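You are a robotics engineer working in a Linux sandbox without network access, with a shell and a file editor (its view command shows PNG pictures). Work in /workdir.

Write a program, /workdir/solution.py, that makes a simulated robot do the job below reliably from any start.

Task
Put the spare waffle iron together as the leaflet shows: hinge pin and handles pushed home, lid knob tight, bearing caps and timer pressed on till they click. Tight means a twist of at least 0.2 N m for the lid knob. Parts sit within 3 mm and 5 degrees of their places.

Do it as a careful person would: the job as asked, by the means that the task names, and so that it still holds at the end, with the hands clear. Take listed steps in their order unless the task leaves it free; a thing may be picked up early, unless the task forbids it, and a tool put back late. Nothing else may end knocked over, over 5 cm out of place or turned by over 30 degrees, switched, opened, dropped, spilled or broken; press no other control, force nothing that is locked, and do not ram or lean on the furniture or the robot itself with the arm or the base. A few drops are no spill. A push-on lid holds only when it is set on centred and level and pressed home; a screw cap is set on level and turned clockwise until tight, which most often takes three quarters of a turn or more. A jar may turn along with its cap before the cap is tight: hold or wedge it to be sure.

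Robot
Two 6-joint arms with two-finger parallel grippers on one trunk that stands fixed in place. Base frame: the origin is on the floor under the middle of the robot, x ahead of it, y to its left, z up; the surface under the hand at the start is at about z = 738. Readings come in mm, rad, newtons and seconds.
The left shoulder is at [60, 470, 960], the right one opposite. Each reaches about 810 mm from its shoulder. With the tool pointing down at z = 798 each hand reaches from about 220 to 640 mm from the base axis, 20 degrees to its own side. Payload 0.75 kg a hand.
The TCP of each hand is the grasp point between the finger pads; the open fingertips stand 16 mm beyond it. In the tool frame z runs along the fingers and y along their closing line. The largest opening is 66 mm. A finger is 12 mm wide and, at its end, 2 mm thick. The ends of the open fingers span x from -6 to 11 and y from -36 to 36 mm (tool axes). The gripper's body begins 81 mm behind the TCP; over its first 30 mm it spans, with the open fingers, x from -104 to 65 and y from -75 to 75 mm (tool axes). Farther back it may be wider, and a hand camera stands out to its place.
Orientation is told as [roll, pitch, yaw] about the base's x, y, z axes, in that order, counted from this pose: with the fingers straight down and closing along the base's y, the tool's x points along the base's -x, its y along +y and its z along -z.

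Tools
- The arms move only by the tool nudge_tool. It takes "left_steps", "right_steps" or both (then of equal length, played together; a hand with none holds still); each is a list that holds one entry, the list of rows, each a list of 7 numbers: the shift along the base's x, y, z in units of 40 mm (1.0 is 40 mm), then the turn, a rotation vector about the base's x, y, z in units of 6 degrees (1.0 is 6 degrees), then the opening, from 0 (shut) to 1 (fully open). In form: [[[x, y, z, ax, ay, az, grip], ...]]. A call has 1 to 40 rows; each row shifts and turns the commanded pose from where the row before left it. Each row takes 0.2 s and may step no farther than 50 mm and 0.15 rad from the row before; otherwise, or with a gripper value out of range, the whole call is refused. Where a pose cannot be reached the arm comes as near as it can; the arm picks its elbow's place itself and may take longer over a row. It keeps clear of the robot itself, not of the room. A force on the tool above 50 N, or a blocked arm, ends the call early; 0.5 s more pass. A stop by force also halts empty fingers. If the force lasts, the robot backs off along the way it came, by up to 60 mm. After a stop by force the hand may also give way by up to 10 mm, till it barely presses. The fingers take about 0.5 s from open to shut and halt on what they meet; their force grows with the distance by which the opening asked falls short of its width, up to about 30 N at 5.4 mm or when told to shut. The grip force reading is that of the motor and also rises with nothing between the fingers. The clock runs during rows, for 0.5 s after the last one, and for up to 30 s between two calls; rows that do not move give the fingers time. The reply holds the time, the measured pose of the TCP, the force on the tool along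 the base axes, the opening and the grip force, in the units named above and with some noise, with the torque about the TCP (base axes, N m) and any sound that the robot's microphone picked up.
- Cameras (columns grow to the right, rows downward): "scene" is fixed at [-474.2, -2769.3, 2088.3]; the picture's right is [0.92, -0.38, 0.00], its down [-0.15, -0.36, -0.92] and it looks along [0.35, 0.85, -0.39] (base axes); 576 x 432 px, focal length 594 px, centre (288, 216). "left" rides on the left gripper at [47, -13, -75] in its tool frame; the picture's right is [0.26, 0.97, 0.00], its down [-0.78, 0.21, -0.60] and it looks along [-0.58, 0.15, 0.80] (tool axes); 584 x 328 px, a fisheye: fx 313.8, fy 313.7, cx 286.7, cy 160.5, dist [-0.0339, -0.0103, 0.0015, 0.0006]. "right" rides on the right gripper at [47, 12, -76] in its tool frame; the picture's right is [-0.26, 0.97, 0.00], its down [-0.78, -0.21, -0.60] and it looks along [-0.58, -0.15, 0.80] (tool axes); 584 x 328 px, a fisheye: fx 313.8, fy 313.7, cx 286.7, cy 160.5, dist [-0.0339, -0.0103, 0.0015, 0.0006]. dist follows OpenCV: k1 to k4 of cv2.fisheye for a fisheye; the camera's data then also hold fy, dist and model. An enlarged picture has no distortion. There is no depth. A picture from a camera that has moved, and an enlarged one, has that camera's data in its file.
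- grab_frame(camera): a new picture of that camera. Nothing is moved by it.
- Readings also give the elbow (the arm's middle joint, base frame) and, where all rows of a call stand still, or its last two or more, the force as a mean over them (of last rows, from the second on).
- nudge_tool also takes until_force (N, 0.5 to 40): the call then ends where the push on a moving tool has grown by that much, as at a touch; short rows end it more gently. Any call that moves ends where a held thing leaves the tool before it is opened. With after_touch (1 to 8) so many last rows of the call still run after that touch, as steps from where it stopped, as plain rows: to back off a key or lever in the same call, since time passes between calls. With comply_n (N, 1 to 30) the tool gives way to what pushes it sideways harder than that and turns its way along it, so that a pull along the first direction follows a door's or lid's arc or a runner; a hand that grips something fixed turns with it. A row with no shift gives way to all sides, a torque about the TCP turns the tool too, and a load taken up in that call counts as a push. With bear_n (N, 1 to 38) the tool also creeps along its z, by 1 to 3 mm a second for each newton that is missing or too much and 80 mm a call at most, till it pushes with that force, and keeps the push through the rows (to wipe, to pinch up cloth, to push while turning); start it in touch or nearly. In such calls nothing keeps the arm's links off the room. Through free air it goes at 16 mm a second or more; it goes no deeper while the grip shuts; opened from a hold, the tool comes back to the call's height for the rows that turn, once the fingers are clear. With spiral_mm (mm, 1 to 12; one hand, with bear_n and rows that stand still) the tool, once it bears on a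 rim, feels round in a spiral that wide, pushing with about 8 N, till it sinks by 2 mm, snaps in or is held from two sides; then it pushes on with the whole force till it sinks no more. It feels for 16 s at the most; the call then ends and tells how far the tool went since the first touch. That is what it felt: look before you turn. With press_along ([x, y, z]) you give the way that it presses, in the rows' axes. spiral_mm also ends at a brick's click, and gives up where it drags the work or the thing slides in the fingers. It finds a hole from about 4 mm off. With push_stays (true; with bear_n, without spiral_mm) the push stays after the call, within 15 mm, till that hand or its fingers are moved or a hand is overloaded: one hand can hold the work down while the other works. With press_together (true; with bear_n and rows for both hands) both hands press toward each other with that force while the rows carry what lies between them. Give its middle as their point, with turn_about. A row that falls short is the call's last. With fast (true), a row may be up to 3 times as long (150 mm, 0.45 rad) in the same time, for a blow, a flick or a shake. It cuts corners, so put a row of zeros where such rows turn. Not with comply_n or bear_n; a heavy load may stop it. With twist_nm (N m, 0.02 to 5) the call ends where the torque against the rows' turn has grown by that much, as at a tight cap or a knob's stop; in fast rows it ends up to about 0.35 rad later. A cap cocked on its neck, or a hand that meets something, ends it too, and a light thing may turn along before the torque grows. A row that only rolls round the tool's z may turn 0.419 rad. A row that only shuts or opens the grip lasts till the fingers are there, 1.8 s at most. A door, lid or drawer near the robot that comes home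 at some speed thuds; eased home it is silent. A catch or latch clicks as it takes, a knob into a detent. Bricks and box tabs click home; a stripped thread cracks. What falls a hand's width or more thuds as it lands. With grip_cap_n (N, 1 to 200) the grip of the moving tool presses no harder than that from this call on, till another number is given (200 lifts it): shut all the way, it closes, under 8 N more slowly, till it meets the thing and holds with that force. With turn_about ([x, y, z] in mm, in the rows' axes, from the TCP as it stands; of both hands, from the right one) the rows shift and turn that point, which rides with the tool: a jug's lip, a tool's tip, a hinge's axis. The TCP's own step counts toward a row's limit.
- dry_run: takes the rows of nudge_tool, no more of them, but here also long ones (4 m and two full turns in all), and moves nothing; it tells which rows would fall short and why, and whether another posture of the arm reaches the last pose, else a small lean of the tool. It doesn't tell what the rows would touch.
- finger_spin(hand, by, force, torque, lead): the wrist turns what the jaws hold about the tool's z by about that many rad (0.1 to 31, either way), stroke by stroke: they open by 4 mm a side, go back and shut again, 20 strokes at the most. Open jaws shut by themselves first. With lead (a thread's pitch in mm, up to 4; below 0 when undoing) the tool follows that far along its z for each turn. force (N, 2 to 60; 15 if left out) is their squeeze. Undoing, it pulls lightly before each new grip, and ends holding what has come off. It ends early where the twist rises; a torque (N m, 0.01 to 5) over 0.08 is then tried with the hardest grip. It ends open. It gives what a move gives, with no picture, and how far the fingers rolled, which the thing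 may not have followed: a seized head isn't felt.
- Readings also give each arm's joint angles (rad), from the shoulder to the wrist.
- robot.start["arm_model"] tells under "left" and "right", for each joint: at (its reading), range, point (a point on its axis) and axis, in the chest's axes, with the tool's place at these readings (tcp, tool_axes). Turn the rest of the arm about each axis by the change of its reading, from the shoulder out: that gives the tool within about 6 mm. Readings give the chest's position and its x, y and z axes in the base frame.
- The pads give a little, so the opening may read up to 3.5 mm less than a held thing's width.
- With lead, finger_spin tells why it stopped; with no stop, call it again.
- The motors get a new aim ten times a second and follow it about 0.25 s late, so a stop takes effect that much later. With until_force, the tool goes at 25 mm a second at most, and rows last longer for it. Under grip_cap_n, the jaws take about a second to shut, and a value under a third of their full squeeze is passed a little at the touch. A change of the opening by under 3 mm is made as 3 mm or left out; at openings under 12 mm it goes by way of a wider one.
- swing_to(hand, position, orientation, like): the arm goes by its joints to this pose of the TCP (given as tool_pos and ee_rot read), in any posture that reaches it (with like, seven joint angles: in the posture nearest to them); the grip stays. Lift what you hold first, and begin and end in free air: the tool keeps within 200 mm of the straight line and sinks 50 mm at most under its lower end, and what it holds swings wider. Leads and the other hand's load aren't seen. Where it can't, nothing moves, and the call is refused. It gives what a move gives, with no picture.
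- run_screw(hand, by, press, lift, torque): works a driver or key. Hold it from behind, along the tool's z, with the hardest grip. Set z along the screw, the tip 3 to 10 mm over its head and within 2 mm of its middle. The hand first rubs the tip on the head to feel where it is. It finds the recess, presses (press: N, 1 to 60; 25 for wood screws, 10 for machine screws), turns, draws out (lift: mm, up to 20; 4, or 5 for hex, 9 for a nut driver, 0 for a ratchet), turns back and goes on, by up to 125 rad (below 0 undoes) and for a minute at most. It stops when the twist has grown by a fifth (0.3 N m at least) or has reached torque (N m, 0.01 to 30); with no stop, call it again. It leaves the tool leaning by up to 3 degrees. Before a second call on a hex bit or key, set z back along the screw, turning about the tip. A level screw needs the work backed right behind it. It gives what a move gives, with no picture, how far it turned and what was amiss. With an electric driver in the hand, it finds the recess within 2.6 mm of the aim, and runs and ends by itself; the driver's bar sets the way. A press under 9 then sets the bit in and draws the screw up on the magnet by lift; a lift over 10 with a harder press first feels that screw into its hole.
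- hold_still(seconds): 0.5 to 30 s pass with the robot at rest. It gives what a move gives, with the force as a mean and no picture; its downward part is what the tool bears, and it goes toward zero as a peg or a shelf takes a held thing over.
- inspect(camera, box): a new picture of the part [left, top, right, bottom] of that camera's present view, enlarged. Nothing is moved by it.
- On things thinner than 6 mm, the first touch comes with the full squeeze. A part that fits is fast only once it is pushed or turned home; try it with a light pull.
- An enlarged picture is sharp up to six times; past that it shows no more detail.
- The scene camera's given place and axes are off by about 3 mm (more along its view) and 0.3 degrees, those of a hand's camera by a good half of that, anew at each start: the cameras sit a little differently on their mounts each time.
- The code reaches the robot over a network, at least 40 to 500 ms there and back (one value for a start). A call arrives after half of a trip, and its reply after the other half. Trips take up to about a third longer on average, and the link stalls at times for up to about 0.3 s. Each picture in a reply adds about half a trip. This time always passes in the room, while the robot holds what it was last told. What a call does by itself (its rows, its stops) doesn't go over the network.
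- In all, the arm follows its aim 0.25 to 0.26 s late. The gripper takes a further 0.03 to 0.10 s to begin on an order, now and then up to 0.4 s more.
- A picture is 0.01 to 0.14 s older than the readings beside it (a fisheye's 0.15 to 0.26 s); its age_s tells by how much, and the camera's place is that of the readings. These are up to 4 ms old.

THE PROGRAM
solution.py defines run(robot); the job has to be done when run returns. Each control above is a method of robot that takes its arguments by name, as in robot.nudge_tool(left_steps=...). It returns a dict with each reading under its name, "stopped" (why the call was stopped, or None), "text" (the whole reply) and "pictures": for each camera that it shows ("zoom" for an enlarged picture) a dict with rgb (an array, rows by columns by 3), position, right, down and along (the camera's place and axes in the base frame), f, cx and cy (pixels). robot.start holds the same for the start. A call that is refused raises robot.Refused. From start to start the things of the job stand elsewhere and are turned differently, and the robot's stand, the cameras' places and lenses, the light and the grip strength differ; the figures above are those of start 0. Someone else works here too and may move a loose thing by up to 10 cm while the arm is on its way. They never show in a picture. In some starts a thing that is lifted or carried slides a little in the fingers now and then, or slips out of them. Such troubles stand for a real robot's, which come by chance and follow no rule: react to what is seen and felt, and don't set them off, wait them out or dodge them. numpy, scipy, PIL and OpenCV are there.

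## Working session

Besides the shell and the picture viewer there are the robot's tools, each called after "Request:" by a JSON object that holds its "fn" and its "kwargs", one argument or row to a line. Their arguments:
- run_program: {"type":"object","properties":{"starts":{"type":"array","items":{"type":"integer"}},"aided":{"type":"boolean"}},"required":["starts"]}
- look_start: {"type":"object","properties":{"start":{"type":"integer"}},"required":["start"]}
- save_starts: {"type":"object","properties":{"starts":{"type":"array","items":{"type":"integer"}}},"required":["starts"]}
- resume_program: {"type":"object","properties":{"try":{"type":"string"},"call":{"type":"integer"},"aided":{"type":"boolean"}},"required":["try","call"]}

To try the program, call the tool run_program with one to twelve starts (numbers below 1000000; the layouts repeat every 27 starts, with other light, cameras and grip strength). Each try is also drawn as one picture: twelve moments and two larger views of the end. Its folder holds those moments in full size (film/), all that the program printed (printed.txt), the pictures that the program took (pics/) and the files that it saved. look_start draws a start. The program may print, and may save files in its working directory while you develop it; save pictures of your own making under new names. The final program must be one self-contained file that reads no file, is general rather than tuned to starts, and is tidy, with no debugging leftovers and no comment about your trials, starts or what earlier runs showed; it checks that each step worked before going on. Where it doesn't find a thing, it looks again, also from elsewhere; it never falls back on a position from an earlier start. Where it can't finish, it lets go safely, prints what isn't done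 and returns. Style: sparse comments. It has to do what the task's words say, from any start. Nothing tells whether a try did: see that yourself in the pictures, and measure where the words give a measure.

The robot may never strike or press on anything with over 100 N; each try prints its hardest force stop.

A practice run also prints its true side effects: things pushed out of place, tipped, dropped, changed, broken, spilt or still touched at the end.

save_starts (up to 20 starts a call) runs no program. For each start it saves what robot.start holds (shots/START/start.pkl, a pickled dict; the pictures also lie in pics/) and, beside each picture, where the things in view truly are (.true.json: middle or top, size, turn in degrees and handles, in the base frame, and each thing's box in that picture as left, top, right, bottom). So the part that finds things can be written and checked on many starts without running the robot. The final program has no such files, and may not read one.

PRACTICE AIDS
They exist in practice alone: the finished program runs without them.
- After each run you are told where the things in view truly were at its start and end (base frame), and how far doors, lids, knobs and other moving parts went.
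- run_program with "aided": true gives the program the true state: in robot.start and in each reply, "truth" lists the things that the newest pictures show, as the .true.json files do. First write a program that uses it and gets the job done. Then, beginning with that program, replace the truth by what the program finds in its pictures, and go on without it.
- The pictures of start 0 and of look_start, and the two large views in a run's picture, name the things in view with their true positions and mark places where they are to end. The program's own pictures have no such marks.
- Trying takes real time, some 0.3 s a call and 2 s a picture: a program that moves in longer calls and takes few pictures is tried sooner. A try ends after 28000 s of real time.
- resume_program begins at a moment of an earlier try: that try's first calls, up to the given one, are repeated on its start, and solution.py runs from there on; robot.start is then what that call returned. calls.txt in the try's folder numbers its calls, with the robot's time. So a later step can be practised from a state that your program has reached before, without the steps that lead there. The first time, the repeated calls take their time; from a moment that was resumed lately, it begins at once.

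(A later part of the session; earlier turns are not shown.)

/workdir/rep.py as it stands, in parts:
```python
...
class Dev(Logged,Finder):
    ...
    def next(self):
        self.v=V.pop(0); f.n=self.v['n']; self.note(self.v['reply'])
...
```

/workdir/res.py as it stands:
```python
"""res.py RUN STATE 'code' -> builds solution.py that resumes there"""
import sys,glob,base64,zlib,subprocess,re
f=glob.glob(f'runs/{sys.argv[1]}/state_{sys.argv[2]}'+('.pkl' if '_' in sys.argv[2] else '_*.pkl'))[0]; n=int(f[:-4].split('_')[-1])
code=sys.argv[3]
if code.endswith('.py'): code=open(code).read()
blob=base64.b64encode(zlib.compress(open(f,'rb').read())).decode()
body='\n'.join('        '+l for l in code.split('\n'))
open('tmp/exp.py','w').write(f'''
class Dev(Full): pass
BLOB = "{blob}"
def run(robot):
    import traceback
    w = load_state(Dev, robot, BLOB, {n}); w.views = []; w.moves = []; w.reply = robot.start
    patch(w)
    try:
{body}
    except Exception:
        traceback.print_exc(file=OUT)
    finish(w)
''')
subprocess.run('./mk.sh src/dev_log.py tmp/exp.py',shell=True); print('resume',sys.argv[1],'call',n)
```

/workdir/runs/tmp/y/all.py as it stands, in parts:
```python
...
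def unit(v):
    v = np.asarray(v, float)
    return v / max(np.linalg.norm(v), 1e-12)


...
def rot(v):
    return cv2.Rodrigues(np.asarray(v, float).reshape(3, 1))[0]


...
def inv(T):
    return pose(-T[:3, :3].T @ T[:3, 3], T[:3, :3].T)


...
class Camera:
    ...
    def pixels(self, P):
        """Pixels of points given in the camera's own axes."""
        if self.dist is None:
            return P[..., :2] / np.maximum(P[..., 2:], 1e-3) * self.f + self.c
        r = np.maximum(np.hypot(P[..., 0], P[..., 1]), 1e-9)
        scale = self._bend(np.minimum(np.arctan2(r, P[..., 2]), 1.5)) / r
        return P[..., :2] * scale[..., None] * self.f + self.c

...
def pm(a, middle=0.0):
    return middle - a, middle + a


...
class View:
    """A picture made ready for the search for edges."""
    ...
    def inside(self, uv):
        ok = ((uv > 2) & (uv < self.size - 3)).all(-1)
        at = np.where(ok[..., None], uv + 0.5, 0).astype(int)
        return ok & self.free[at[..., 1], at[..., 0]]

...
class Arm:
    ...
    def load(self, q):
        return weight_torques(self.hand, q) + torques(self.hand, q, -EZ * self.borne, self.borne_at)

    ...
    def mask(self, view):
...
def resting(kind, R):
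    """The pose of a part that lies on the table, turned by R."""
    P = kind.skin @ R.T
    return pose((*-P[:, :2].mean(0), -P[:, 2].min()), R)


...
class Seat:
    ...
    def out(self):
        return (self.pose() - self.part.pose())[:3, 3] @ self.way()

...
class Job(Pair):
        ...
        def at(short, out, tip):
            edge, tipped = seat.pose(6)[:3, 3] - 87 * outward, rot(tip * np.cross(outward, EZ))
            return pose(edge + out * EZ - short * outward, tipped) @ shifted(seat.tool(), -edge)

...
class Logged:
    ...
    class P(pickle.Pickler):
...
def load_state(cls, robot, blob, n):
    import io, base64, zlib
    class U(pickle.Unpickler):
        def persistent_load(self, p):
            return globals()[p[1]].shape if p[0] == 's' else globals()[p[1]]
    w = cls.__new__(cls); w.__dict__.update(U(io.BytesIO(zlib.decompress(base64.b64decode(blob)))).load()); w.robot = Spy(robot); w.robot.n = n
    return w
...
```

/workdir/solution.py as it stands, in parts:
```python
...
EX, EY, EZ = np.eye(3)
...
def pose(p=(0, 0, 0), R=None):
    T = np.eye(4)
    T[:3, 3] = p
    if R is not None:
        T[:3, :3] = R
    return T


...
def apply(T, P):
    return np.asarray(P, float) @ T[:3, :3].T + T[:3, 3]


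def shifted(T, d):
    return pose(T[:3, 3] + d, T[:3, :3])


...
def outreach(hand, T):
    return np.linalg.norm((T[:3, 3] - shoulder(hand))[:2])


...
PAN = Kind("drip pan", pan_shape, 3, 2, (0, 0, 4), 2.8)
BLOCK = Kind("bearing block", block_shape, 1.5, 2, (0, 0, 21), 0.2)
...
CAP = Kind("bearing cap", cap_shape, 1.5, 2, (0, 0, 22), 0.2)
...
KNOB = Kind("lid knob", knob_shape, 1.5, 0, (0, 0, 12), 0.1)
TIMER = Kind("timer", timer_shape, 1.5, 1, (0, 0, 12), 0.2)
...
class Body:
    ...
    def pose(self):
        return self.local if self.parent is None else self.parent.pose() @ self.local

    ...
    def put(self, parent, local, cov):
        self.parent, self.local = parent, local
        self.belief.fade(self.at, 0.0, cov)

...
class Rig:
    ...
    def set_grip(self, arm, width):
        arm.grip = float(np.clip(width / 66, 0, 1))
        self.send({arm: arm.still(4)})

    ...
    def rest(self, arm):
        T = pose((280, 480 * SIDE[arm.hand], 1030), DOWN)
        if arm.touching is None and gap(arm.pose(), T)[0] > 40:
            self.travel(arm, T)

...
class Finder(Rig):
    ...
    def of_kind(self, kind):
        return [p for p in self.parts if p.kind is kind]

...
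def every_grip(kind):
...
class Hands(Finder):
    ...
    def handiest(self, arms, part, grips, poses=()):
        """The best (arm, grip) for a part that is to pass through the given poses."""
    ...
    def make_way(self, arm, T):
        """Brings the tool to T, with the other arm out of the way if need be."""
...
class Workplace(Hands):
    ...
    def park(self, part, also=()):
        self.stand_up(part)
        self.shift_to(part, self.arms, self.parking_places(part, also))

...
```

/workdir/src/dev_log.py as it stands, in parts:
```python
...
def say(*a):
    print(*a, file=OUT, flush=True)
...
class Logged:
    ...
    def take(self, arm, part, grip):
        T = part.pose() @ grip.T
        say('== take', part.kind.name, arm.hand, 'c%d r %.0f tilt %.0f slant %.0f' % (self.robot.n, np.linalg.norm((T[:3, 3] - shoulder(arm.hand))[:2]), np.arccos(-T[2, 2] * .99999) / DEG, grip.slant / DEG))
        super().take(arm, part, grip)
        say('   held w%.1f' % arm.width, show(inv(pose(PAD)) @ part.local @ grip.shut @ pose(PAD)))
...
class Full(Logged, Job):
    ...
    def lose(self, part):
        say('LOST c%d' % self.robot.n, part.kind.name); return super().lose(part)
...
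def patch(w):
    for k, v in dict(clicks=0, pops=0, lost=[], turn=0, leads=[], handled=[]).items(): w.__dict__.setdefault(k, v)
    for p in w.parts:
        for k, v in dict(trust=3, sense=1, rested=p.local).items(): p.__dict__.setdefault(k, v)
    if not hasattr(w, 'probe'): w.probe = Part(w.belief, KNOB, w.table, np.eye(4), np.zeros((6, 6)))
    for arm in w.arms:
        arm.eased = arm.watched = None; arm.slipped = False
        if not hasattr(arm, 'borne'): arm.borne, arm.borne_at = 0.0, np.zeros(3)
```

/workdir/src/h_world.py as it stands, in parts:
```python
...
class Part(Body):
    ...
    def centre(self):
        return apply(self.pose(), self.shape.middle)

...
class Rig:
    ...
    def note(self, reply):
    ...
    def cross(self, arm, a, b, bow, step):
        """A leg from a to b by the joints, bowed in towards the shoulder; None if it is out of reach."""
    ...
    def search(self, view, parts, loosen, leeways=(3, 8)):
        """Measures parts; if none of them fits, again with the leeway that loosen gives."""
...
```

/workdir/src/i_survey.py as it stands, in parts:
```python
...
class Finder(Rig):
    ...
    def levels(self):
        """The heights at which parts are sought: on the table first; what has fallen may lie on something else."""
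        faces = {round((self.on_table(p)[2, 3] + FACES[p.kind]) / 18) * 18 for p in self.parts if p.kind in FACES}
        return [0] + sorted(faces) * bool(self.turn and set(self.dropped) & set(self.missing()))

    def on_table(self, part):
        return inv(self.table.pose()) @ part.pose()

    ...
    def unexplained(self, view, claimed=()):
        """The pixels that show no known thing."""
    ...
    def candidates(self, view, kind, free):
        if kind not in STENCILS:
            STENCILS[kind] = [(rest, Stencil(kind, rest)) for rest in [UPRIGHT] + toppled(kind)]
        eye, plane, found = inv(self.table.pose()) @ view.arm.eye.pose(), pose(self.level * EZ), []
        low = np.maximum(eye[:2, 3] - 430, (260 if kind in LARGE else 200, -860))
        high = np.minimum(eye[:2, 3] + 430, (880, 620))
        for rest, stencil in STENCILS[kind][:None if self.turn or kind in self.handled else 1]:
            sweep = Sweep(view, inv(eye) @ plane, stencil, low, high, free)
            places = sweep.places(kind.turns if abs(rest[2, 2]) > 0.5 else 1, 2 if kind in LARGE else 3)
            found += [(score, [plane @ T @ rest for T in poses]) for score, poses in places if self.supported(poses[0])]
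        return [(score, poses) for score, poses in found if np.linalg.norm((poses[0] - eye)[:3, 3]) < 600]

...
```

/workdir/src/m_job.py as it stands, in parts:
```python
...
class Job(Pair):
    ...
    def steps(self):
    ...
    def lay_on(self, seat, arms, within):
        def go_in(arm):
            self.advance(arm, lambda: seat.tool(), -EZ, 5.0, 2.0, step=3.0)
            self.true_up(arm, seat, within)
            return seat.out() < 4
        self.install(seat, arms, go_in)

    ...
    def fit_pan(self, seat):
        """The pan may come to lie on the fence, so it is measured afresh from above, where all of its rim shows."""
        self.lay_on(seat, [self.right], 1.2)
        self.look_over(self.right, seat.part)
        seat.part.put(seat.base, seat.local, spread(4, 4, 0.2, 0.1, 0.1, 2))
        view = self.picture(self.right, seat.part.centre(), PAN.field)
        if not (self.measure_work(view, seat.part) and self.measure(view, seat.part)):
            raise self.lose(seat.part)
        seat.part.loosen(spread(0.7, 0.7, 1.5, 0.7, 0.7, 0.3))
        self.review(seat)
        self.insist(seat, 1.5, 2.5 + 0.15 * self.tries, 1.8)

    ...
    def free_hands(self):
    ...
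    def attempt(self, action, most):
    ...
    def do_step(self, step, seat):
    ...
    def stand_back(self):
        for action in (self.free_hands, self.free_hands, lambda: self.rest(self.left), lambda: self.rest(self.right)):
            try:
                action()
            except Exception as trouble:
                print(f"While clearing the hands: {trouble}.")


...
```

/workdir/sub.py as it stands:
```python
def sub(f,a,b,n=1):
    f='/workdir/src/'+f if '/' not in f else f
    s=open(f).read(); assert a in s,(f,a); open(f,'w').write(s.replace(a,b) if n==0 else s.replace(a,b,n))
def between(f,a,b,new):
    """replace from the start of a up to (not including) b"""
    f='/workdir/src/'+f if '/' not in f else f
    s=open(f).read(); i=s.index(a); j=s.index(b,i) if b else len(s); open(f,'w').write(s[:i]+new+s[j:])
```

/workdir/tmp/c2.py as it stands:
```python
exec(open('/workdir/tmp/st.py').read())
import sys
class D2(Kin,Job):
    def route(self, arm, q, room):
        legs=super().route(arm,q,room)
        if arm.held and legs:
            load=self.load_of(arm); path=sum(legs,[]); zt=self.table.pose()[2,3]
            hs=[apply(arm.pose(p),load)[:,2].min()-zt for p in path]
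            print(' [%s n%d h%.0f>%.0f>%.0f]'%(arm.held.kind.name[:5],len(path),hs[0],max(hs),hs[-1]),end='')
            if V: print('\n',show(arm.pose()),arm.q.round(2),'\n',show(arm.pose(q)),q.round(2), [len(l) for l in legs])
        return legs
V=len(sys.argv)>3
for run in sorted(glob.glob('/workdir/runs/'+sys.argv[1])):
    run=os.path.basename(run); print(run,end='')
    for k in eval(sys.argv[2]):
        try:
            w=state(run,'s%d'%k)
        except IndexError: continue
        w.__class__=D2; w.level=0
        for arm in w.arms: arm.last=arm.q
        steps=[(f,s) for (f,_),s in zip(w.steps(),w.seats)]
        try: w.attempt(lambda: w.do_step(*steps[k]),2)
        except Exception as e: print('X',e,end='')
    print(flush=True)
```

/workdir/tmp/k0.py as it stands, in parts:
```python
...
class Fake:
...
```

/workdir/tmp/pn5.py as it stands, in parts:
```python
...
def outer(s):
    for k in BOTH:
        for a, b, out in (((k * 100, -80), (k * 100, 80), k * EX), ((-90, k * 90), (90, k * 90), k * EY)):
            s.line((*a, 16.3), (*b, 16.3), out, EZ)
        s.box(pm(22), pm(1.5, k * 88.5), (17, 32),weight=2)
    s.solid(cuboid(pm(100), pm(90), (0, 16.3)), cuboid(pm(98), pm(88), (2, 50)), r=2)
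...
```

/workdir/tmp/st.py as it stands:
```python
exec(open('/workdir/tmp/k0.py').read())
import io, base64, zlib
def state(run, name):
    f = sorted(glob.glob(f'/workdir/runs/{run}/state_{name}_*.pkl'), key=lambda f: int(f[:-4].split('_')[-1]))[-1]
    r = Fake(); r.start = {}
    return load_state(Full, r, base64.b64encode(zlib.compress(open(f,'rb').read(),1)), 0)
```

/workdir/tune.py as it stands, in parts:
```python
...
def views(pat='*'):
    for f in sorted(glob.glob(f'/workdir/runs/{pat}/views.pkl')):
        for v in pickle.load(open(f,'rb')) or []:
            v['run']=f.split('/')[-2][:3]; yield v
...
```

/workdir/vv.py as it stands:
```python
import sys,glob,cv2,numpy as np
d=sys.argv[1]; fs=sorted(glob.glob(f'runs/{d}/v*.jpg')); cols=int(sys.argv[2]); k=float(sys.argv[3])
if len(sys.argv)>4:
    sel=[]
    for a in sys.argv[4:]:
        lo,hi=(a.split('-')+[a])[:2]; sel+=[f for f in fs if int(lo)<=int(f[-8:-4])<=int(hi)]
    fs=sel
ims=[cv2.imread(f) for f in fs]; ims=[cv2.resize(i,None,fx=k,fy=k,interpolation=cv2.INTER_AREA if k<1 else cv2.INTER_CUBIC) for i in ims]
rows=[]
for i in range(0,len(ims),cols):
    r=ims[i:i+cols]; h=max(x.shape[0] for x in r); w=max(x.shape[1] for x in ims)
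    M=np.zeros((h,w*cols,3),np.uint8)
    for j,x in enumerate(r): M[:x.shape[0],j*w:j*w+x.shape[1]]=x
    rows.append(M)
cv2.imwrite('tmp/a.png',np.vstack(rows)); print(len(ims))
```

```bash
cd /workdir; sed -n 10,40p res.py; cat > tmp/p.py <<'E'
from sub import *
sub('m_job.py','''        self.lay_on(seat, [self.right], 1.2)
''','''        self.rest(self.left)
        self.lay_on(seat, [self.right], 1.2)
''')
sub('dev_log.py','turn=0, leads','turn=0, level=0, leads')
E
PYTHONPATH=. python tmp/p.py; python tmp/c2.py 060_start72 "[0]" 2>&1 | tail -2; cat > tmp/e1.py <<'E'
pan = w.of_kind(PAN)[0]
pan.put(w.table, shifted(w.frame.local, (10, 0, 0)), np.zeros((6, 6))); w.lose(pan); w.dropped.append(PAN)
w.right.grip = 1.0
st = w.steps()
w.attempt(lambda: w.do_step(*st[0]), 6); w.done = 1
def drop(kind, over, up):
    arm = w.right
    part = min([p for p in w.of_kind(kind) if not p.fitted], key=lambda p: outreach('right', p.pose()))
    w.take(arm, part, w.handiest([arm], part, every_grip(kind))[1])
    w.make_way(arm, shifted(arm.pose(), over + up * EZ - part.pose()[:3, 3]))
    w.set_grip(arm, 66); arm.slipped = True
    w.free_hands(); say('DROPPED', kind.name)
    return part
b = drop(BLOCK, apply(w.frame.pose(), (20, -10, 20)), 70)
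w.attempt(lambda: w.park(b), 4)
t = drop(TIMER, apply(w.lid.pose(), (-35, 30, 35)), 45)
w.attempt(lambda: w.park(t), 4)
k = drop(KNOB, apply(w.frame.pose(), (-20, 10, 20)), 70)
w.attempt(lambda: w.park(k), 4)
k = drop(CAP, apply(w.frame.pose(), (30, 10, 20)), 90)
w.attempt(lambda: w.park(k), 4)
E
python res.py 060_start72 s0 tmp/e1.py; tail -45 solution.py | cut -c1-150 | grep -v "^BLOB" | head -20
```

```text
BLOB = "{blob}"
def run(robot):
    import traceback
    w = load_state(Dev, robot, BLOB, {n}); w.views = []; w.moves = []; w.reply = robot.start
    patch(w)
    try:
{body}
    except Exception:
        traceback.print_exc(file=OUT)
    finish(w)
''')
subprocess.run('./mk.sh src/dev_log.py tmp/exp.py',shell=True); print('resume',sys.argv[1],'call',n)
060_start72 [drip  n54 h45>161>50]
3881 solution.py
resume 060_start72 call 377
    for k, (step, _) in enumerate(w.steps()):
        if first <= k <= last:
            say('#### step', k, step.__name__, 'c%d t%.0f cpu%.0f' % (w.robot.n, w.reply['time'], time.process_time()))
            w.do_step(step, w.seats[k]); save_state(w, 's%d' % (k + 1))
def patch(w):
    for k, v in dict(clicks=0, pops=0, lost=[], turn=0, level=0, leads=[], handled=[]).items(): w.__dict__.setdefault(k, v)
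    for p in w.parts:
        for k, v in dict(trust=3, sense=1, rested=p.local).items(): p.__dict__.setdefault(k, v)
    if not hasattr(w, 'probe'): w.probe = Part(w.belief, KNOB, w.table, np.eye(4), np.zeros((6, 6)))
    for arm in w.arms:
        arm.eased = arm.watched = None; arm.slipped = False
        if not hasattr(arm, 'borne'): arm.borne, arm.borne_at = 0.0, np.zeros(3)

class Dev(Full): pass
def run(robot):
    import traceback
    w = load_state(Dev, robot, BLOB, 377); w.views = []; w.moves = []; w.reply = robot.start
    patch(w)
    try:
        pan = w.of_kind(PAN)[0]
```

```bash
cd /workdir; sed -i '1i w.note(robot.start); w.robot.n = 393\nfor arm in w.arms: arm.lose_track()' tmp/e1.py; python res.py 060_start72 s0 tmp/e1.py
```

```text
3883 solution.py
resume 060_start72 call 377
```

Request:
{"fn": "resume_program", "kwargs": {
  "try": "060_start72",
  "call": 393,
  "aided": true
}}

```text
start 72: the program ran to its end; ended at 1438 s after 257 calls; force stops 0; side effects: iron bearing0 is still touched; picture: runs/061_start72/film.png
truly, at the start (base frame, mm): waffle iron frame middle [599.0, -189.0, 785.0], turned -95.0 degrees; drip pan middle [669.0, -645.0, 749.0], turned -51.0 degrees; bearing block middle [437.0, -125.0, 753.0], turned -71.0 degrees; bearing block middle [383.0, -76.0, 753.0], turned -163.0 degrees; iron housing middle [380.0, 204.0, 758.0], turned -94.0 degrees; eared waffle grid middle [621.0, 95.0, 746.0], turned -96.0 degrees; bossed waffle grid middle [696.0, 302.0, 762.0], turned -8.0 degrees; iron lid middle [359.0, -578.0, 756.0], turned -92.0 degrees; hinge pin middle [400.0, -207.0, 743.0], turned -51.0 degrees; iron handle middle [270.0, -289.0, 743.0], turned -43.0 degrees; iron handle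 middle [532.0, -427.0, 743.0], turned 164.0 degrees; bearing cap middle [352.0, -319.0, 751.0], turned -11.0 degrees; bearing cap middle [306.0, -73.0, 751.0], turned 163.0 degrees; lid knob middle [310.0, -142.0, 744.0], turned -134.0 degrees; clip-on timer middle [424.0, -303.0, 743.0], turned -154.0 degrees
truly, at the end (base frame, mm): waffle iron frame middle [343.0, -130.0, 785.0], turned -96.0 degrees; drip pan middle [342.0, -129.0, 767.0], turned 84.0 degrees; bearing block middle [647.0, -680.0, 749.0], turned -2.0 degrees; bearing block middle [498.0, -704.0, 753.0], turned 55.0 degrees; iron housing middle [388.0, 242.0, 758.0], turned -127.0 degrees; eared waffle grid middle [621.0, 95.0, 746.0], turned -96.0 degrees; bossed waffle grid middle [696.0, 302.0, 762.0], turned -8.0 degrees; iron lid middle [359.0, -578.0, 756.0], turned -92.0 degrees; hinge pin middle [446.0, -729.0, 743.0], turned -124.0 degrees; iron handle middle [288.0, -706.0, 743.0], turned -35.0 degrees; iron handle middle [532.0, -427.0, 743.0], turned 164.0 degrees; bearing cap middle [505.0, -494.0, 751.0], turned -4.0 degrees; bearing cap middle [400.0, 135.0, 751.0], turned 84.0 degrees; lid knob middle [452.0, -400.0, 744.0], turned -152.0 degrees; clip-on timer middle [440.0, -649.0, 743.0], turned 146.0 degrees
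Trying again: there is no table under the bearing block.
Trying again: there is no table under the bearing block.
Trying again: there is no table under the bearing block.
```

```bash
cd /workdir; grep -E "GOOD|TROUBLE|== take|LOST|DROPPED|REPORT|held w|^ +v[0-9]+ . (bearing block|drip pan)" runs/061_start72/out.txt | awk '/DROPPED/{d=1} !(d && /drip pan/) && !(!d && /bearing block/)' | cut -c1-190 | head -70; grep -c "=== look" runs/061_start72/out.txt; sed -n '/def quarter_turn/,/def stand_up/p' src/k_table.py
```

```text
LOST c393 drip pan
      try v406 drip pan      r0.69 GOOD m0.81 n186 s 2.6 tint 1.00 sh[0.78 0.84 0.46 0.86] f[0.8  0.82 0.82 0.75] at [ 435. -129.]  true drip pan 13 mm -1 deg
    v406 r drip pan      ok  m0.81 n186 s 2.6 d(0.3 13.6 9.9 | -4.8 0.7 -2.8) err [ 12.79   0.75 -11.52] -0.8
    v408 r drip pan      ok  m0.83 n249 s14.7 d(-4.8 2.3 5.7 | 1.3 0.9 0.4) err [ 9.59 -2.6  -6.28] -0.4
== take drip pan right c409 r 454 tilt 4 slant 0
    v411 r drip pan      ok  m0.71 n235 s 7.8 d(0.3 0.2 1.8 | -1.2 -0.3 -0.2) err [ 9.41 -2.24 -5.07] -0.6
    v421 r drip pan      ok  m0.83 n 61 s 7.1 d(-0.6 -3.3 6.7 | -2.3 1.4 -1.1) err [12.56 -2.64  7.7 ] -1.0
   held w2.7 (-0.6 -2.4 0.9 | 2.3 1.7 1.1)
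    v425 r drip pan      ok  m0.85 n 58 s 0.7 d(1.0 -0.4 -0.5 | 0.3 -1.9 -0.3) err [ 9.2  -0.07  9.18] -1.0
    v426 l drip pan      ok  m0.71 n360 s11.4 d(-0.1 2.6 5.9 | 2.0 -1.9 0.9) err [ 8.83  0.02 15.22] 0.1
    v429 r drip pan      ok  m0.82 n 59 s15.5 d(-1.5 0.2 -2.6 | -0.8 3.2 -0.7) err [ 9.15 -2.72  2.81] -0.5
    v430 l drip pan      ok  m0.72 n366 s 1.1 d(1.1 0.3 1.3 | 0.7 -3.2 0.5) err [ 9.01 -1.51  3.89] 0.0
    v437 r drip pan      ok  m0.84 n 54 s 2.4 d(0.3 1.1 -0.5 | -0.2 -1.6 -0.4) err [ 8.52 -1.31  1.69] -0.6
    v438 l drip pan      ok  m0.70 n365 s17.0 d(1.9 -1.2 -2.4 | -0.3 -1.7 0.4) err [ 9.52  0.2  -0.55] -0.5
   REPORT c438 drip pan vs seat (2.0 -2.1 -2.3 | -0.6 -2.9 -0.6) truth [343.0, -130.0, 768.0] z[751.0, 786.0] yaw 84.0 tilt 1
    v443 r drip pan      ok  m0.83 n 56 s 3.2 d(-1.0 0.8 1.2 | 0.6 1.1 -0.0) err [ 9.12 -0.23  1.16] -0.7
    v444 l drip pan      ok  m0.65 n361 s11.7 d(1.0 -1.0 -1.5 | -0.1 -1.5 0.3) err [ 9.95  0.71 -0.42] -0.7
   REPORT c444 drip pan vs seat (1.4 -1.5 -2.2 | -0.4 -3.0 -0.7) truth [342.0, -131.0, 769.0] z[751.0, 786.0] yaw 84.0 tilt 1
    v449 r drip pan      ok  m0.83 n 56 s 3.3 d(-1.0 0.7 1.6 | 0.4 1.3 -0.1) err [ 9.06 -0.23  1.62] -0.6
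    v450 l drip pan      ok  m0.72 n372 s 3.1 d(-1.3 -1.0 2.1 | -0.2 1.8 0.4) err [ 9.65 -1.86  3.33] -0.3
   REPORT c450 drip pan vs seat (-1.4 -1.4 1.5 | -0.3 -0.3 -0.2) truth [342.0, -131.0, 769.0] z[751.0, 787.0] yaw 84.0 tilt 1
    v460 r drip pan      ok  m0.80 n231 s 0.9 d(-0.8 1.4 0.0 | -0.1 -0.1 0.1) err [ 7.76 -2.01  1.73] -0.4
    v461 l drip pan      ok  m0.68 n419 s27.4 d(0.4 -2.2 -0.4 | -0.8 0.3 0.1) err [ 8.55 -2.    1.19] -0.3
   REPORT c461 drip pan vs seat (0.1 0.0 -0.7 | -0.5 -0.1 0.3) truth [342.0, -129.0, 767.0] z[751.0, 783.0] yaw 84.0 tilt 0
    v463 r drip pan      ok  m0.77 n413 s 1.3 d(0.9 1.0 -0.4 | 0.0 -0.1 0.2) err [ 7.57 -1.46  1.77] -0.3
    v464 l drip pan      ok  m0.73 n399 s12.9 d(0.1 -3.0 0.0 | -1.0 0.3 -0.1) err [ 9.74 -2.07  1.45] -0.4
    v465 r drip pan      ok  m0.74 n409 s12.6 d(0.6 1.3 -0.6 | 0.4 -0.2 0.0) err [ 9.2  -1.89  1.04] -0.4
   REPORT c465 drip pan vs seat (0.6 -0.4 -0.8 | -0.6 0.1 0.0) truth [342.0, -129.0, 767.0] z[751.0, 783.0] yaw 84.0 tilt 0
   held w37.2 (0.1 -0.1 0.5 | -0.2 -0.6 -0.0)
DROPPED bearing block
    v483 r bearing block ok  m0.74 n 62 s 1.4 d(0.1 -0.2 -0.4 | -0.0 -0.0 -0.2) err [ 5.29 -4.52  2.17] -0.1
    v485 r bearing block ok  m0.75 n 78 s 2.3 d(-0.4 0.6 -0.0 | 0.0 0.0 0.1) err [ 5.4  -4.53  2.17] -0.1
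    v487 r bearing block ok  m0.71 n 61 s 0.5 d(-0.1 0.1 -0.1 | -0.0 0.0 0.1) err [ 5.43 -4.47  2.09] -0.0
    v491 r bearing block ok  m0.76 n 47 s 1.1 d(0.2 -0.2 -0.3 | -0.0 0.0 0.0) err [ 5.41 -4.44  2.09] 0.0
    v513 r bearing block ok  m0.81 n 56 s 0.5 d(0.1 -0.1 -0.2 | -0.0 0.0 0.1) err [ 5.35 -4.45  2.08] 0.0
    v515 r bearing block ok  m0.75 n 85 s 0.6 d(-0.1 0.3 -0.0 | 0.0 0.0 0.0) err [ 5.39 -4.47  2.06] 0.0
    v517 r bearing block ok  m0.68 n 69 s 0.0 d(0.0 0.0 -0.0 | -0.0 0.0 -0.0) err [ 5.38 -4.47  2.07] 0.0
    v522 r bearing block ok  m0.78 n249 s 0.2 d(-3.2 1.4 -1.8 | 0.9 -1.6 0.1) err [  7.22 -19.65  13.05] -0.1
    v524 r bearing block ok  m0.81 n 85 s 7.5 d(-1.6 0.6 -2.4 | 0.0 0.1 -0.5) err [  5.95 -22.59  16.2 ] -0.5
== take bearing block right c525 r 470 tilt 9 slant 0
    v527 r bearing block ok  m0.86 n126 s 1.1 d(2.2 -0.2 0.9 | 0.5 -0.2 0.0) err [  6.18 -21.78  15.07] -1.0
    v534 r bearing block ok  m0.79 n157 s 0.9 d(0.7 0.2 -0.3 | 0.2 0.6 0.2) err [  5.09 -21.2   14.17] -34.0
   held w37.2 (-0.1 0.1 0.4 | -0.2 0.7 0.2)
    v537 r bearing block ok  m0.78 n156 s 0.8 d(0.2 -0.0 0.3 | 0.2 1.5 -0.1) err [25.37  1.28 16.12] 34.9
TROUBLE c543 Trouble('there is no table under the bearing block') | <lambda> park stand_up quarter_turn set_down
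    v548 r bearing block ok  m0.79 n157 s 0.3 d(0.4 0.0 -0.1 | -0.0 -1.1 0.1) err [  5.8  -21.97  14.15] 1.1
    v558 r bearing block ok  m0.85 n138 s 1.1 d(0.5 0.1 -0.1 | -0.1 0.0 0.0) err [  6.17 -21.14  14.92] -0.4
== take bearing block right c560 r 469 tilt 2 slant 0
    v562 r bearing block ok  m0.80 n144 s 1.4 d(0.6 -0.1 0.4 | 0.1 0.0 0.0) err [  6.12 -21.14  14.85] -0.5
    v569 r bearing block ok  m0.80 n161 s 2.4 d(1.5 0.4 0.2 | 0.7 0.5 -0.1) err [  5.75 -21.6   13.44] -78.8
   held w37.2 (3.0 0.1 1.5 | 0.1 0.8 0.6)
    v572 r bearing block ok  m0.79 n170 s 1.4 d(2.3 -0.0 0.3 | 0.3 -1.4 0.0) err [25.22  1.76 16.53] -8.5
TROUBLE c579 Trouble('there is no table under the bearing block') | <lambda> park stand_up quarter_turn set_down
    v584 r bearing block ok  m0.81 n160 s 0.5 d(1.0 -0.0 0.1 | -0.1 -1.6 0.0) err [  5.84 -20.9   14.16] -1.3
    v594 r bearing block ok  m0.84 n131 s 1.5 d(0.6 -0.1 0.1 | -0.3 0.0 0.0) err [  6.37 -21.23  14.8 ] -0.1
== take bearing block right c596 r 470 tilt 8 slant 0
    v598 r bearing block ok  m0.84 n135 s 1.3 d(0.8 -0.6 1.0 | 0.3 0.0 -0.0) err [  6.72 -20.73  14.71] -0.4
    v605 r bearing block ok  m0.78 n156 s 0.7 d(0.4 0.2 -0.6 | 0.3 0.6 0.1) err [  5.53 -21.99  14.42] -79.0
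   held w37.2 (0.2 0.1 0.2 | -0.1 0.5 0.2)
    v608 r bearing block ok  m0.78 n157 s 0.4 d(-0.2 -0.1 0.1 | -0.0 1.3 0.1) err [25.71 -9.43 15.97] -23.3
TROUBLE c614 Trouble('there is no table under the bearing block') | <lambda> park stand_up quarter_turn set_down
    v619 r bearing block ok  m0.80 n156 s 0.2 d(0.5 0.1 0.0 | 0.0 -1.0 -0.0) err [  6.28 -22.12  14.49] -4.2
    v629 r bearing block ok  m0.84 n135 s 0.3 d(0.4 0.2 0.2 | 0.1 0.0 0.0) err [  6.01 -21.64  14.65] -0.6
== take bearing block right c631 r 467 tilt 18 slant 0
    v633 r bearing block ok  m0.80 n190 s 2.5 d(0.6 -1.2 0.9 | -0.4 0.1 -0.0) err [  7.24 -20.68  14.56] -0.1
    v640 r bearing block ok  m0.75 n211 s 2.7 d(0.6 0.1 -1.7 | 0.0 1.4 0.3) err [  6.36 -21.01  14.8 ] 45.1
   held w37.2 (-0.1 -0.0 0.5 | 0.3 -0.9 -0.0)
    v643 r bearing block ok  m0.78 n218 s 0.3 d(0.6 0.2 -0.6 | 0.0 -0.1 0.2) err [23.57  2.08 15.62] 17.8
TROUBLE c650 Trouble('there is no table under the bearing block') | <lambda> park stand_up quarter_turn set_down
25
    def quarter_turn(self, part, rests):
        """Takes a part leaning one way and sets it down leaning the other, or shifts it to where that can be done."""
        grips, on_table = turning_grips(part.kind), lambda places: [(0, self.table.pose() @ T) for T in places]
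        places = on_table(self.roomy_places(part, rests, 90))
        leaning = [g for g in grips if -0.8 < (part.pose() @ g.T)[2, 2] < -0.6]
        turning = lambda: self.choose(self.arms, part, leaning, places)
        plan = turning()
        if plan is None:
            lies = pose(part.local[2, 3] * EZ, part.local[:3, :3])
            good = (T for T in self.roomy_places(part, [lies], 60) if self.as_if(part, T, turning))
            plan = next(filter(None, (self.choose(self.arms, part, grips, on_table([T])) for T in good)), None)
        if plan is None:
            raise Trouble(f"no way to stand the {part.kind.name} up")
        self.take(plan[1], part, plan[2])
        self.set_down(plan[1], inv(self.table.pose()) @ plan[3])

    def stand_up(self, part):
```

```bash
cd /workdir; rm -f tmp/a.png; python vv.py 061_start72 2 0.8 406 524 >/dev/null; grep "try v5[0-2]" runs/061_start72/out.txt | cut -c1-200 | tail -5; cat > tmp/p.py <<'E'
from sub import *
sub('k_table.py','''            lies = pose(part.local[2, 3] * EZ, part.local[:3, :3])
''','''            R = part.local[:3, :3]
            lies = resting(part.kind, rot(np.cross(R @ unit(R[2].round()), EZ)) @ R)
''')
sub('i_survey.py','self.on_table(','self.over_table(',0); sub('i_survey.py','def on_table(','def over_table('); sub('j_hands.py','self.on_table(','self.over_table(',0)
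E
PYTHONPATH=. python tmp/p.py; sed -n '/def roomy_places/,/def quarter/p' src/k_table.py; ls runs/061_start72/*.pkl
```

```text
      try v522 bearing block r0.92 GOOD m0.78 n249 s 0.2 tint 0.85 sh[1. 1. 1. 1.] f[0.8  0.74 0.83 0.85] at [ 342. -124.]  true drip pan 5 mm 1 deg
      try v522 bearing block r0.43 no   m0.48 n313 s 1.6 tint 0.86 sh[1.   0.82 1.   1.  ] f[0.36 0.46 0.49 0.4 ] at [ 344. -102.]  true bearing block 9 mm 0 deg
    def roomy_places(self, part, rests, count):
        spots = self.spots(part, [flat(0, 0, 0, a * DEG) @ rest for a in range(0, 360, 30) for rest in rests], 24)
        rated = [(self.belief.dice.rand() - min(spare, 50) / 100, T) for spare, T in spots[::3]
                 if 380 < min(outreach(hand, T) for hand in SIDE) < 660]
        return [T for _, T in sorted(rated, key=lambda r: r[0])[:count]]

    def quarter_turn(self, part, rests):
runs/061_start72/moves.pkl
runs/061_start72/state_s0_393.pkl
runs/061_start72/state_s1_478.pkl
runs/061_start72/views.pkl
```

View /workdir/tmp/a.png

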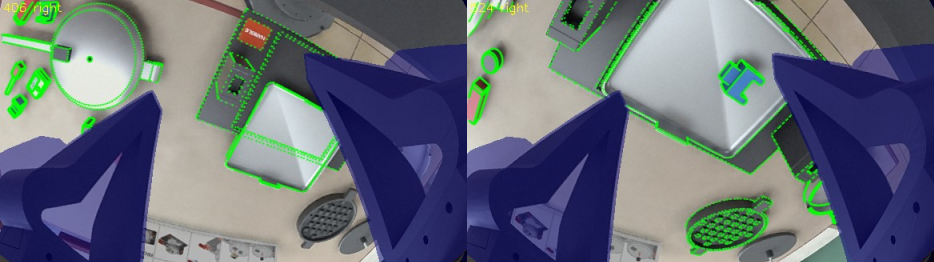

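```bash
cd /workdir; python res.py 060_start72 s0 tmp/e1.py
```

```text
3884 solution.py
resume 060_start72 call 377
```

Request:
{"fn": "resume_program", "kwargs": {
  "try": "060_start72",
  "call": 393,
  "aided": true
}}

```text
start 72: the program ran to its end; ended at 1712 s after 471 calls; force stops 0; side effects: none; picture: runs/062_start72/film.png
truly, at the start (base frame, mm): waffle iron frame middle [599.0, -189.0, 785.0], turned -95.0 degrees; drip pan middle [669.0, -645.0, 749.0], turned -51.0 degrees; bearing block middle [437.0, -125.0, 753.0], turned -71.0 degrees; bearing block middle [383.0, -76.0, 753.0], turned -163.0 degrees; iron housing middle [380.0, 204.0, 758.0], turned -94.0 degrees; eared waffle grid middle [621.0, 95.0, 746.0], turned -96.0 degrees; bossed waffle grid middle [696.0, 302.0, 762.0], turned -8.0 degrees; iron lid middle [359.0, -578.0, 756.0], turned -92.0 degrees; hinge pin middle [400.0, -207.0, 743.0], turned -51.0 degrees; iron handle middle [270.0, -289.0, 743.0], turned -43.0 degrees; iron handle middle [532.0, -427.0, 743.0], turned 164.0 degrees; bearing cap middle [352.0, -319.0, 751.0], turned -11.0 degrees; bearing cap middle [306.0, -73.0, 751.0], turned 163.0 degrees; lid knob middle [310.0, -142.0, 744.0], turned -134.0 degrees; clip-on timer middle [424.0, -303.0, 743.0], turned -154.0 degrees
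truly, at the end (base frame, mm): waffle iron frame middle [343.0, -130.0, 785.0], turned -96.0 degrees; drip pan middle [343.0, -129.0, 767.0], turned 84.0 degrees; bearing block middle [498.0, -574.0, 753.0], turned 85.0 degrees; bearing block middle [498.0, -704.0, 753.0], turned 55.0 degrees; iron housing middle [388.0, 242.0, 758.0], turned -127.0 degrees; eared waffle grid middle [621.0, 95.0, 746.0], turned -96.0 degrees; bossed waffle grid middle [696.0, 302.0, 762.0], turned -8.0 degrees; iron lid middle [359.0, -578.0, 756.0], turned -92.0 degrees; hinge pin middle [446.0, -729.0, 743.0], turned -124.0 degrees; iron handle middle [288.0, -706.0, 743.0], turned -35.0 degrees; iron handle middle [532.0, -427.0, 743.0], turned 164.0 degrees; bearing cap middle [505.0, -494.0, 751.0], turned -4.0 degrees; bearing cap middle [400.0, 135.0, 751.0], turned 84.0 degrees; lid knob middle [354.0, -112.0, 766.0], turned -152.0 degrees; clip-on timer middle [491.0, -324.0, 743.0], turned -154.0 degrees
Trying again: no way to stand the lid knob up.
Trying again: no way to stand the lid knob up.
Trying again: no way to stand the lid knob up.
```

```bash
cd /workdir; grep -E "GOOD|TROUBLE|== take|LOST|DROPPED" runs/062_start72/out.txt | cut -c1-200 | sed -n 4,40p; grep -E "^ +v[0-9]+ . lid knob" runs/062_start72/out.txt | tail -4 | cut -c1-150; python - <<'E'
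import re
ns=[re.search(r'try v(\d+)',l)[1] for l in open('/workdir/runs/062_start72/out.txt') if 'GOOD' in l and ('knob  ' in l or 'timer  ' in l)]
print(ns)
import os; os.system('rm -f tmp/a.png; python vv.py 062_start72 3 0.5 '+' '.join(dict.fromkeys(ns))+' >/dev/null')
E
```

```text
== take bearing block right c469 r 292 tilt 0 slant 0
LOST c481 bearing block
DROPPED bearing block
      try v515 bearing block r0.56 GOOD m0.56 n141 s 2.3 tint 0.77 sh[1. 1. 1. 1.] f[0.49 0.63 0.49 0.53] at [ 391. -120.]  true bearing block 36 mm 3 deg
LOST c517 bearing block
      try v518 bearing block r0.80 GOOD m0.72 n230 s 0.4 tint 0.86 sh[1. 1. 1. 1.] f[0.72 0.64 0.72 0.69] at [ 362. -152.]  true bearing block 12 mm -0 deg
== take bearing block right c522 r 458 tilt 40 slant 0
LOST c548 bearing block
      try v551 bearing block r0.88 GOOD m0.79 n298 s 0.5 tint 0.66 sh[1. 1. 1. 1.] f[0.65 0.86 0.71 0.73] at [ 674. -714.]  true bearing block 9 mm -0 deg
== take bearing block right c554 r 655 tilt 30 slant 0
== take timer right c579 r 431 tilt 0 slant 0
LOST c590 timer
DROPPED timer
      try v708 timer         r0.81 GOOD m0.77 n349 s 5.4 tint 0.82 sh[1. 1. 1. 1.] f[0.75 0.74 0.67 0.65] at [ 399. -485.]  true timer 6 mm 0 deg
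LOST c710 timer
      try v718 timer         r0.79 GOOD m0.76 n347 s 5.5 tint 0.82 sh[1. 1. 1. 1.] f[0.72 0.7  0.7  0.62] at [ 399. -485.]  true timer 6 mm 1 deg
== take timer right c722 r 344 tilt 3 slant 0
== take lid knob right c745 r 408 tilt 0 slant 0
LOST c756 lid knob
DROPPED lid knob
      try v854 lid knob      r0.55 GOOD m0.63 n 57 s20.7 tint 0.96 sh[1. 1. 1. 1.] f[0.61 0.47 0.6  0.51] at [543.  30.]  true eared grid 101 mm -1 deg
      try v854 lid knob      r0.55 GOOD m0.56 n 73 s 5.2 tint 0.99 sh[1. 1. 1. 1.] f[0.52 0.56 0.56 0.51] at [548.  19.]  true eared grid 105 mm 0 deg
TROUBLE c858 Trouble('no way to stand the lid knob up') | <lambda> park stand_up quarter_turn
TROUBLE c860 Trouble('no way to stand the lid knob up') | <lambda> park stand_up quarter_turn
TROUBLE c862 Trouble('no way to stand the lid knob up') | <lambda> park stand_up quarter_turn
TROUBLE c864 Trouble('no way to stand the lid knob up') | <lambda> park stand_up quarter_turn
    v747 r lid knob      ok  m0.67 n114 s 1.8 d(-0.2 -0.1 0.8 | 0.0 -0.0 1.6) err [ 7.61 -2.71  2.42] 0.0
    v754 r lid knob      ok  m0.85 n108 s 0.7 d(0.2 0.2 1.0 | 0.1 -0.5 -0.0) err [ 7.14 -2.08  2.38] -0.0
    v854 r lid knob      ok  m0.63 n 57 s20.7 d(-7.1 -0.0 10.4 | -23.1 20.3 -10.9) err [188.55 141.69  31.93] 0.0
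    v857 l lid knob      ok  m0.70 n 37 s31.0 d(49.0 -25.3 -7.2 | -6.6 7.3 1.2) err [192.07 189.03   2.01] 0.0
['708', '718', '854', '854']
```

View /workdir/tmp/a.png

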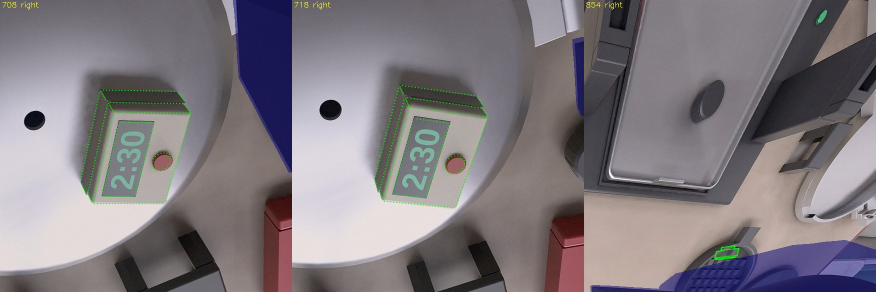

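```bash
cd /workdir; ls runs/062_start72/*.pkl; grep -E "^ +(try )?v(7[01][0-9]|72[0-4]) .*timer " runs/062_start72/out.txt | grep -v "true [^t]" | cut -c1-170 | head -12; grep -E "try v(59|6)[0-9]* timer" runs/062_start72/out.txt | grep "true timer" | cut -c1-170 | head -5; grep -E "try v(7[6-9]|8)[0-9]* lid knob" runs/062_start72/out.txt | grep -E "true (lid knob|drip)" | cut -c1-170 | head -5
cat > tmp/p.py <<'E'
from sub import *
sub('i_survey.py','''        high = np.minimum(eye[:2, 3] + 430, (880, 620))
''','''        high = np.minimum(eye[:2, 3] + 430, (880, 620))
        if self.level:
            low, high = next(p.centre()[:2] for p in self.lost if p.kind is kind) + np.outer(pm(130), (1, 1))
''')
E
PYTHONPATH=. python tmp/p.py; grep -n "^def pm" -A2 src/*.py; cat > tmp/c4.py <<'E'
exec(open('/workdir/tmp/st.py').read())
import sys
run,n0,n1=sys.argv[1],int(sys.argv[2]),int(sys.argv[3]); at=np.array(eval(sys.argv[4]))
r=Fake(); r.start={}
w=load_state(Full,r,base64.b64encode(zlib.compress(open(f'/workdir/runs/{run}/state_s1_{n0}.pkl','rb').read(),1)),0)
kind=w.lost[0].kind; print(kind.name,w.lost[0].centre()); w.turn=1; print(w.levels())
for v in pickle.load(open(f'/workdir/runs/{run}/views.pkl','rb')):
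    if n0<v['n']<n1 and v['pic']['rgb'].shape[1]==584:
        w.note(v['reply']); arm=getattr(w,v['hand']); view=View(v['pic']); view.arm=arm; arm.mask(view)
        uv=view.cam.pixels(apply(inv(arm.eye.pose()),at[None]))
        if not view.inside(uv)[0]: continue
        print(v['n'],v['hand'][0],'d%.0f'%np.linalg.norm(arm.eye.pose()[:3,3]-at),end=' ')
        for w.level in w.levels()[1:]:
            c=sorted(w.candidates(view,kind,w.unexplained(view)),key=lambda c:-c[0])
            print('|',w.level,[(round(float(s),2),round(np.linalg.norm(apply(P[0],kind.shape.middle)[:2]-at[:2]))) for s,P in c[:3]],end=' ')
        w.level=0; print()
E
python tmp/c4.py 062_start72 590 645 "(399,-485,775)" 2>&1 | tail -14| cut -c1-170; python tmp/c4.py 062_start72 756 812 "(361,-114,767)" 2>&1 | tail -16 | cut -c1-170
```

```text
runs/062_start72/moves.pkl
runs/062_start72/state_s0_393.pkl
runs/062_start72/state_s1_481.pkl
runs/062_start72/state_s1_590.pkl
runs/062_start72/state_s1_756.pkl
runs/062_start72/views.pkl
      try v704 timer         r0.49 no   m0.66 n 78 s 6.2 tint 0.38 sh[0.42 0.5  0.21 0.6 ] f[0.61 0.57 0.52 0.43] at [ 402. -500.]  true timer 19 mm -1 deg
      try v704 timer         r0.46 no   m0.75 n 37 s 1.9 tint 0.36 sh[0.48 0.64 0.66 0.77] f[0.2  0.35 0.51 0.14] at [ 392. -499.]  true timer 16 mm 175 deg
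      try v704 timer         r0.30 no   m0.54 n185 s 2.9 tint 0.30 sh[0.   0.65 1.   0.66] f[0.   0.51 0.52 0.44] at [ 391. -504.]  true timer 21 mm 94 deg
      try v708 timer         r0.81 GOOD m0.77 n349 s 5.4 tint 0.82 sh[1. 1. 1. 1.] f[0.75 0.74 0.67 0.65] at [ 399. -485.]  true timer 6 mm 0 deg
    v708 r timer         ok  m0.77 n349 s 5.4 d(11.4 9.0 19.1 | 1.8 -2.0 -0.6) err [ 6.97 -1.77  2.29] 0.4
    v710 r timer         BAD m0.52 n106 s10.6 d(1.8 1.2 1.8 | -0.4 0.4 -0.1) err [ 6.99 -1.76  2.3 ] 0.5
      try v718 timer         r0.79 GOOD m0.76 n347 s 5.5 tint 0.82 sh[1. 1. 1. 1.] f[0.72 0.7  0.7  0.62] at [ 399. -485.]  true timer 6 mm 1 deg
    v718 r timer         ok  m0.76 n347 s 5.5 d(10.0 7.8 19.0 | 1.4 -2.7 -0.5) err [ 6.66 -1.56  2.88] 0.5
    v721 r timer         ok  m0.59 n117 s17.6 d(0.4 0.3 -1.7 | -0.5 0.1 0.0) err [ 7.13 -1.56  1.7 ] 0.5
    v724 r timer         ok  m0.75 n200 s 3.8 d(0.6 1.1 -0.1 | 0.3 0.6 -1.0) err [ 5.96 -2.07  1.77] -0.4
src/b_shape.py:48:def pm(a, middle=0.0):
src/b_shape.py-49-    return middle - a, middle + a
src/b_shape.py-50-
timer [ 399.03 -484.94  745.42]
[0, 18, 36]
592 r d303 | 18 [(0.75, 8), (0.72, 9), (0.68, 105)] | 36 [(0.72, 4), (0.69, 102), (0.64, 2)] 
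603 r d405 | 18 [(0.76, 6), (0.76, 7), (0.74, 71)] | 36 [(0.73, 3), (0.71, 63), (0.68, 1)] 
638 r d433 | 18 [(0.78, 13), (0.77, 10), (0.74, 61)] | 36 [(0.74, 3), (0.74, 65), (0.72, 74)] 
lid knob [ 361.97 -113.41  745.71]
[0, 18, 36]
758 r d295 | 18 [(0.97, 2), (0.94, 131), (0.94, 114)] | 36 [(1.06, 130), (0.99, 7), (0.9, 122)] 
765 r d547 | 18 [(1.0, 1), (0.78, 2), (0.71, 6)] | 36 [(0.95, 18), (0.81, 19), (0.72, 69)] 
776 r d467 | 18 [(0.96, 1), (0.91, 3), (0.91, 113)] | 36 [(1.01, 10), (0.92, 10), (0.9, 97)] 
784 r d407 | 18 [(1.01, 2), (0.86, 113), (0.84, 3)] | 36 [(0.98, 5), (0.87, 121), (0.87, 89)] 
809 l d517 | 18 [(1.04, 3), (1.0, 108), (1.0, 129)] | 36 [(1.04, 121), (1.0, 119), (0.99, 21)] 
```

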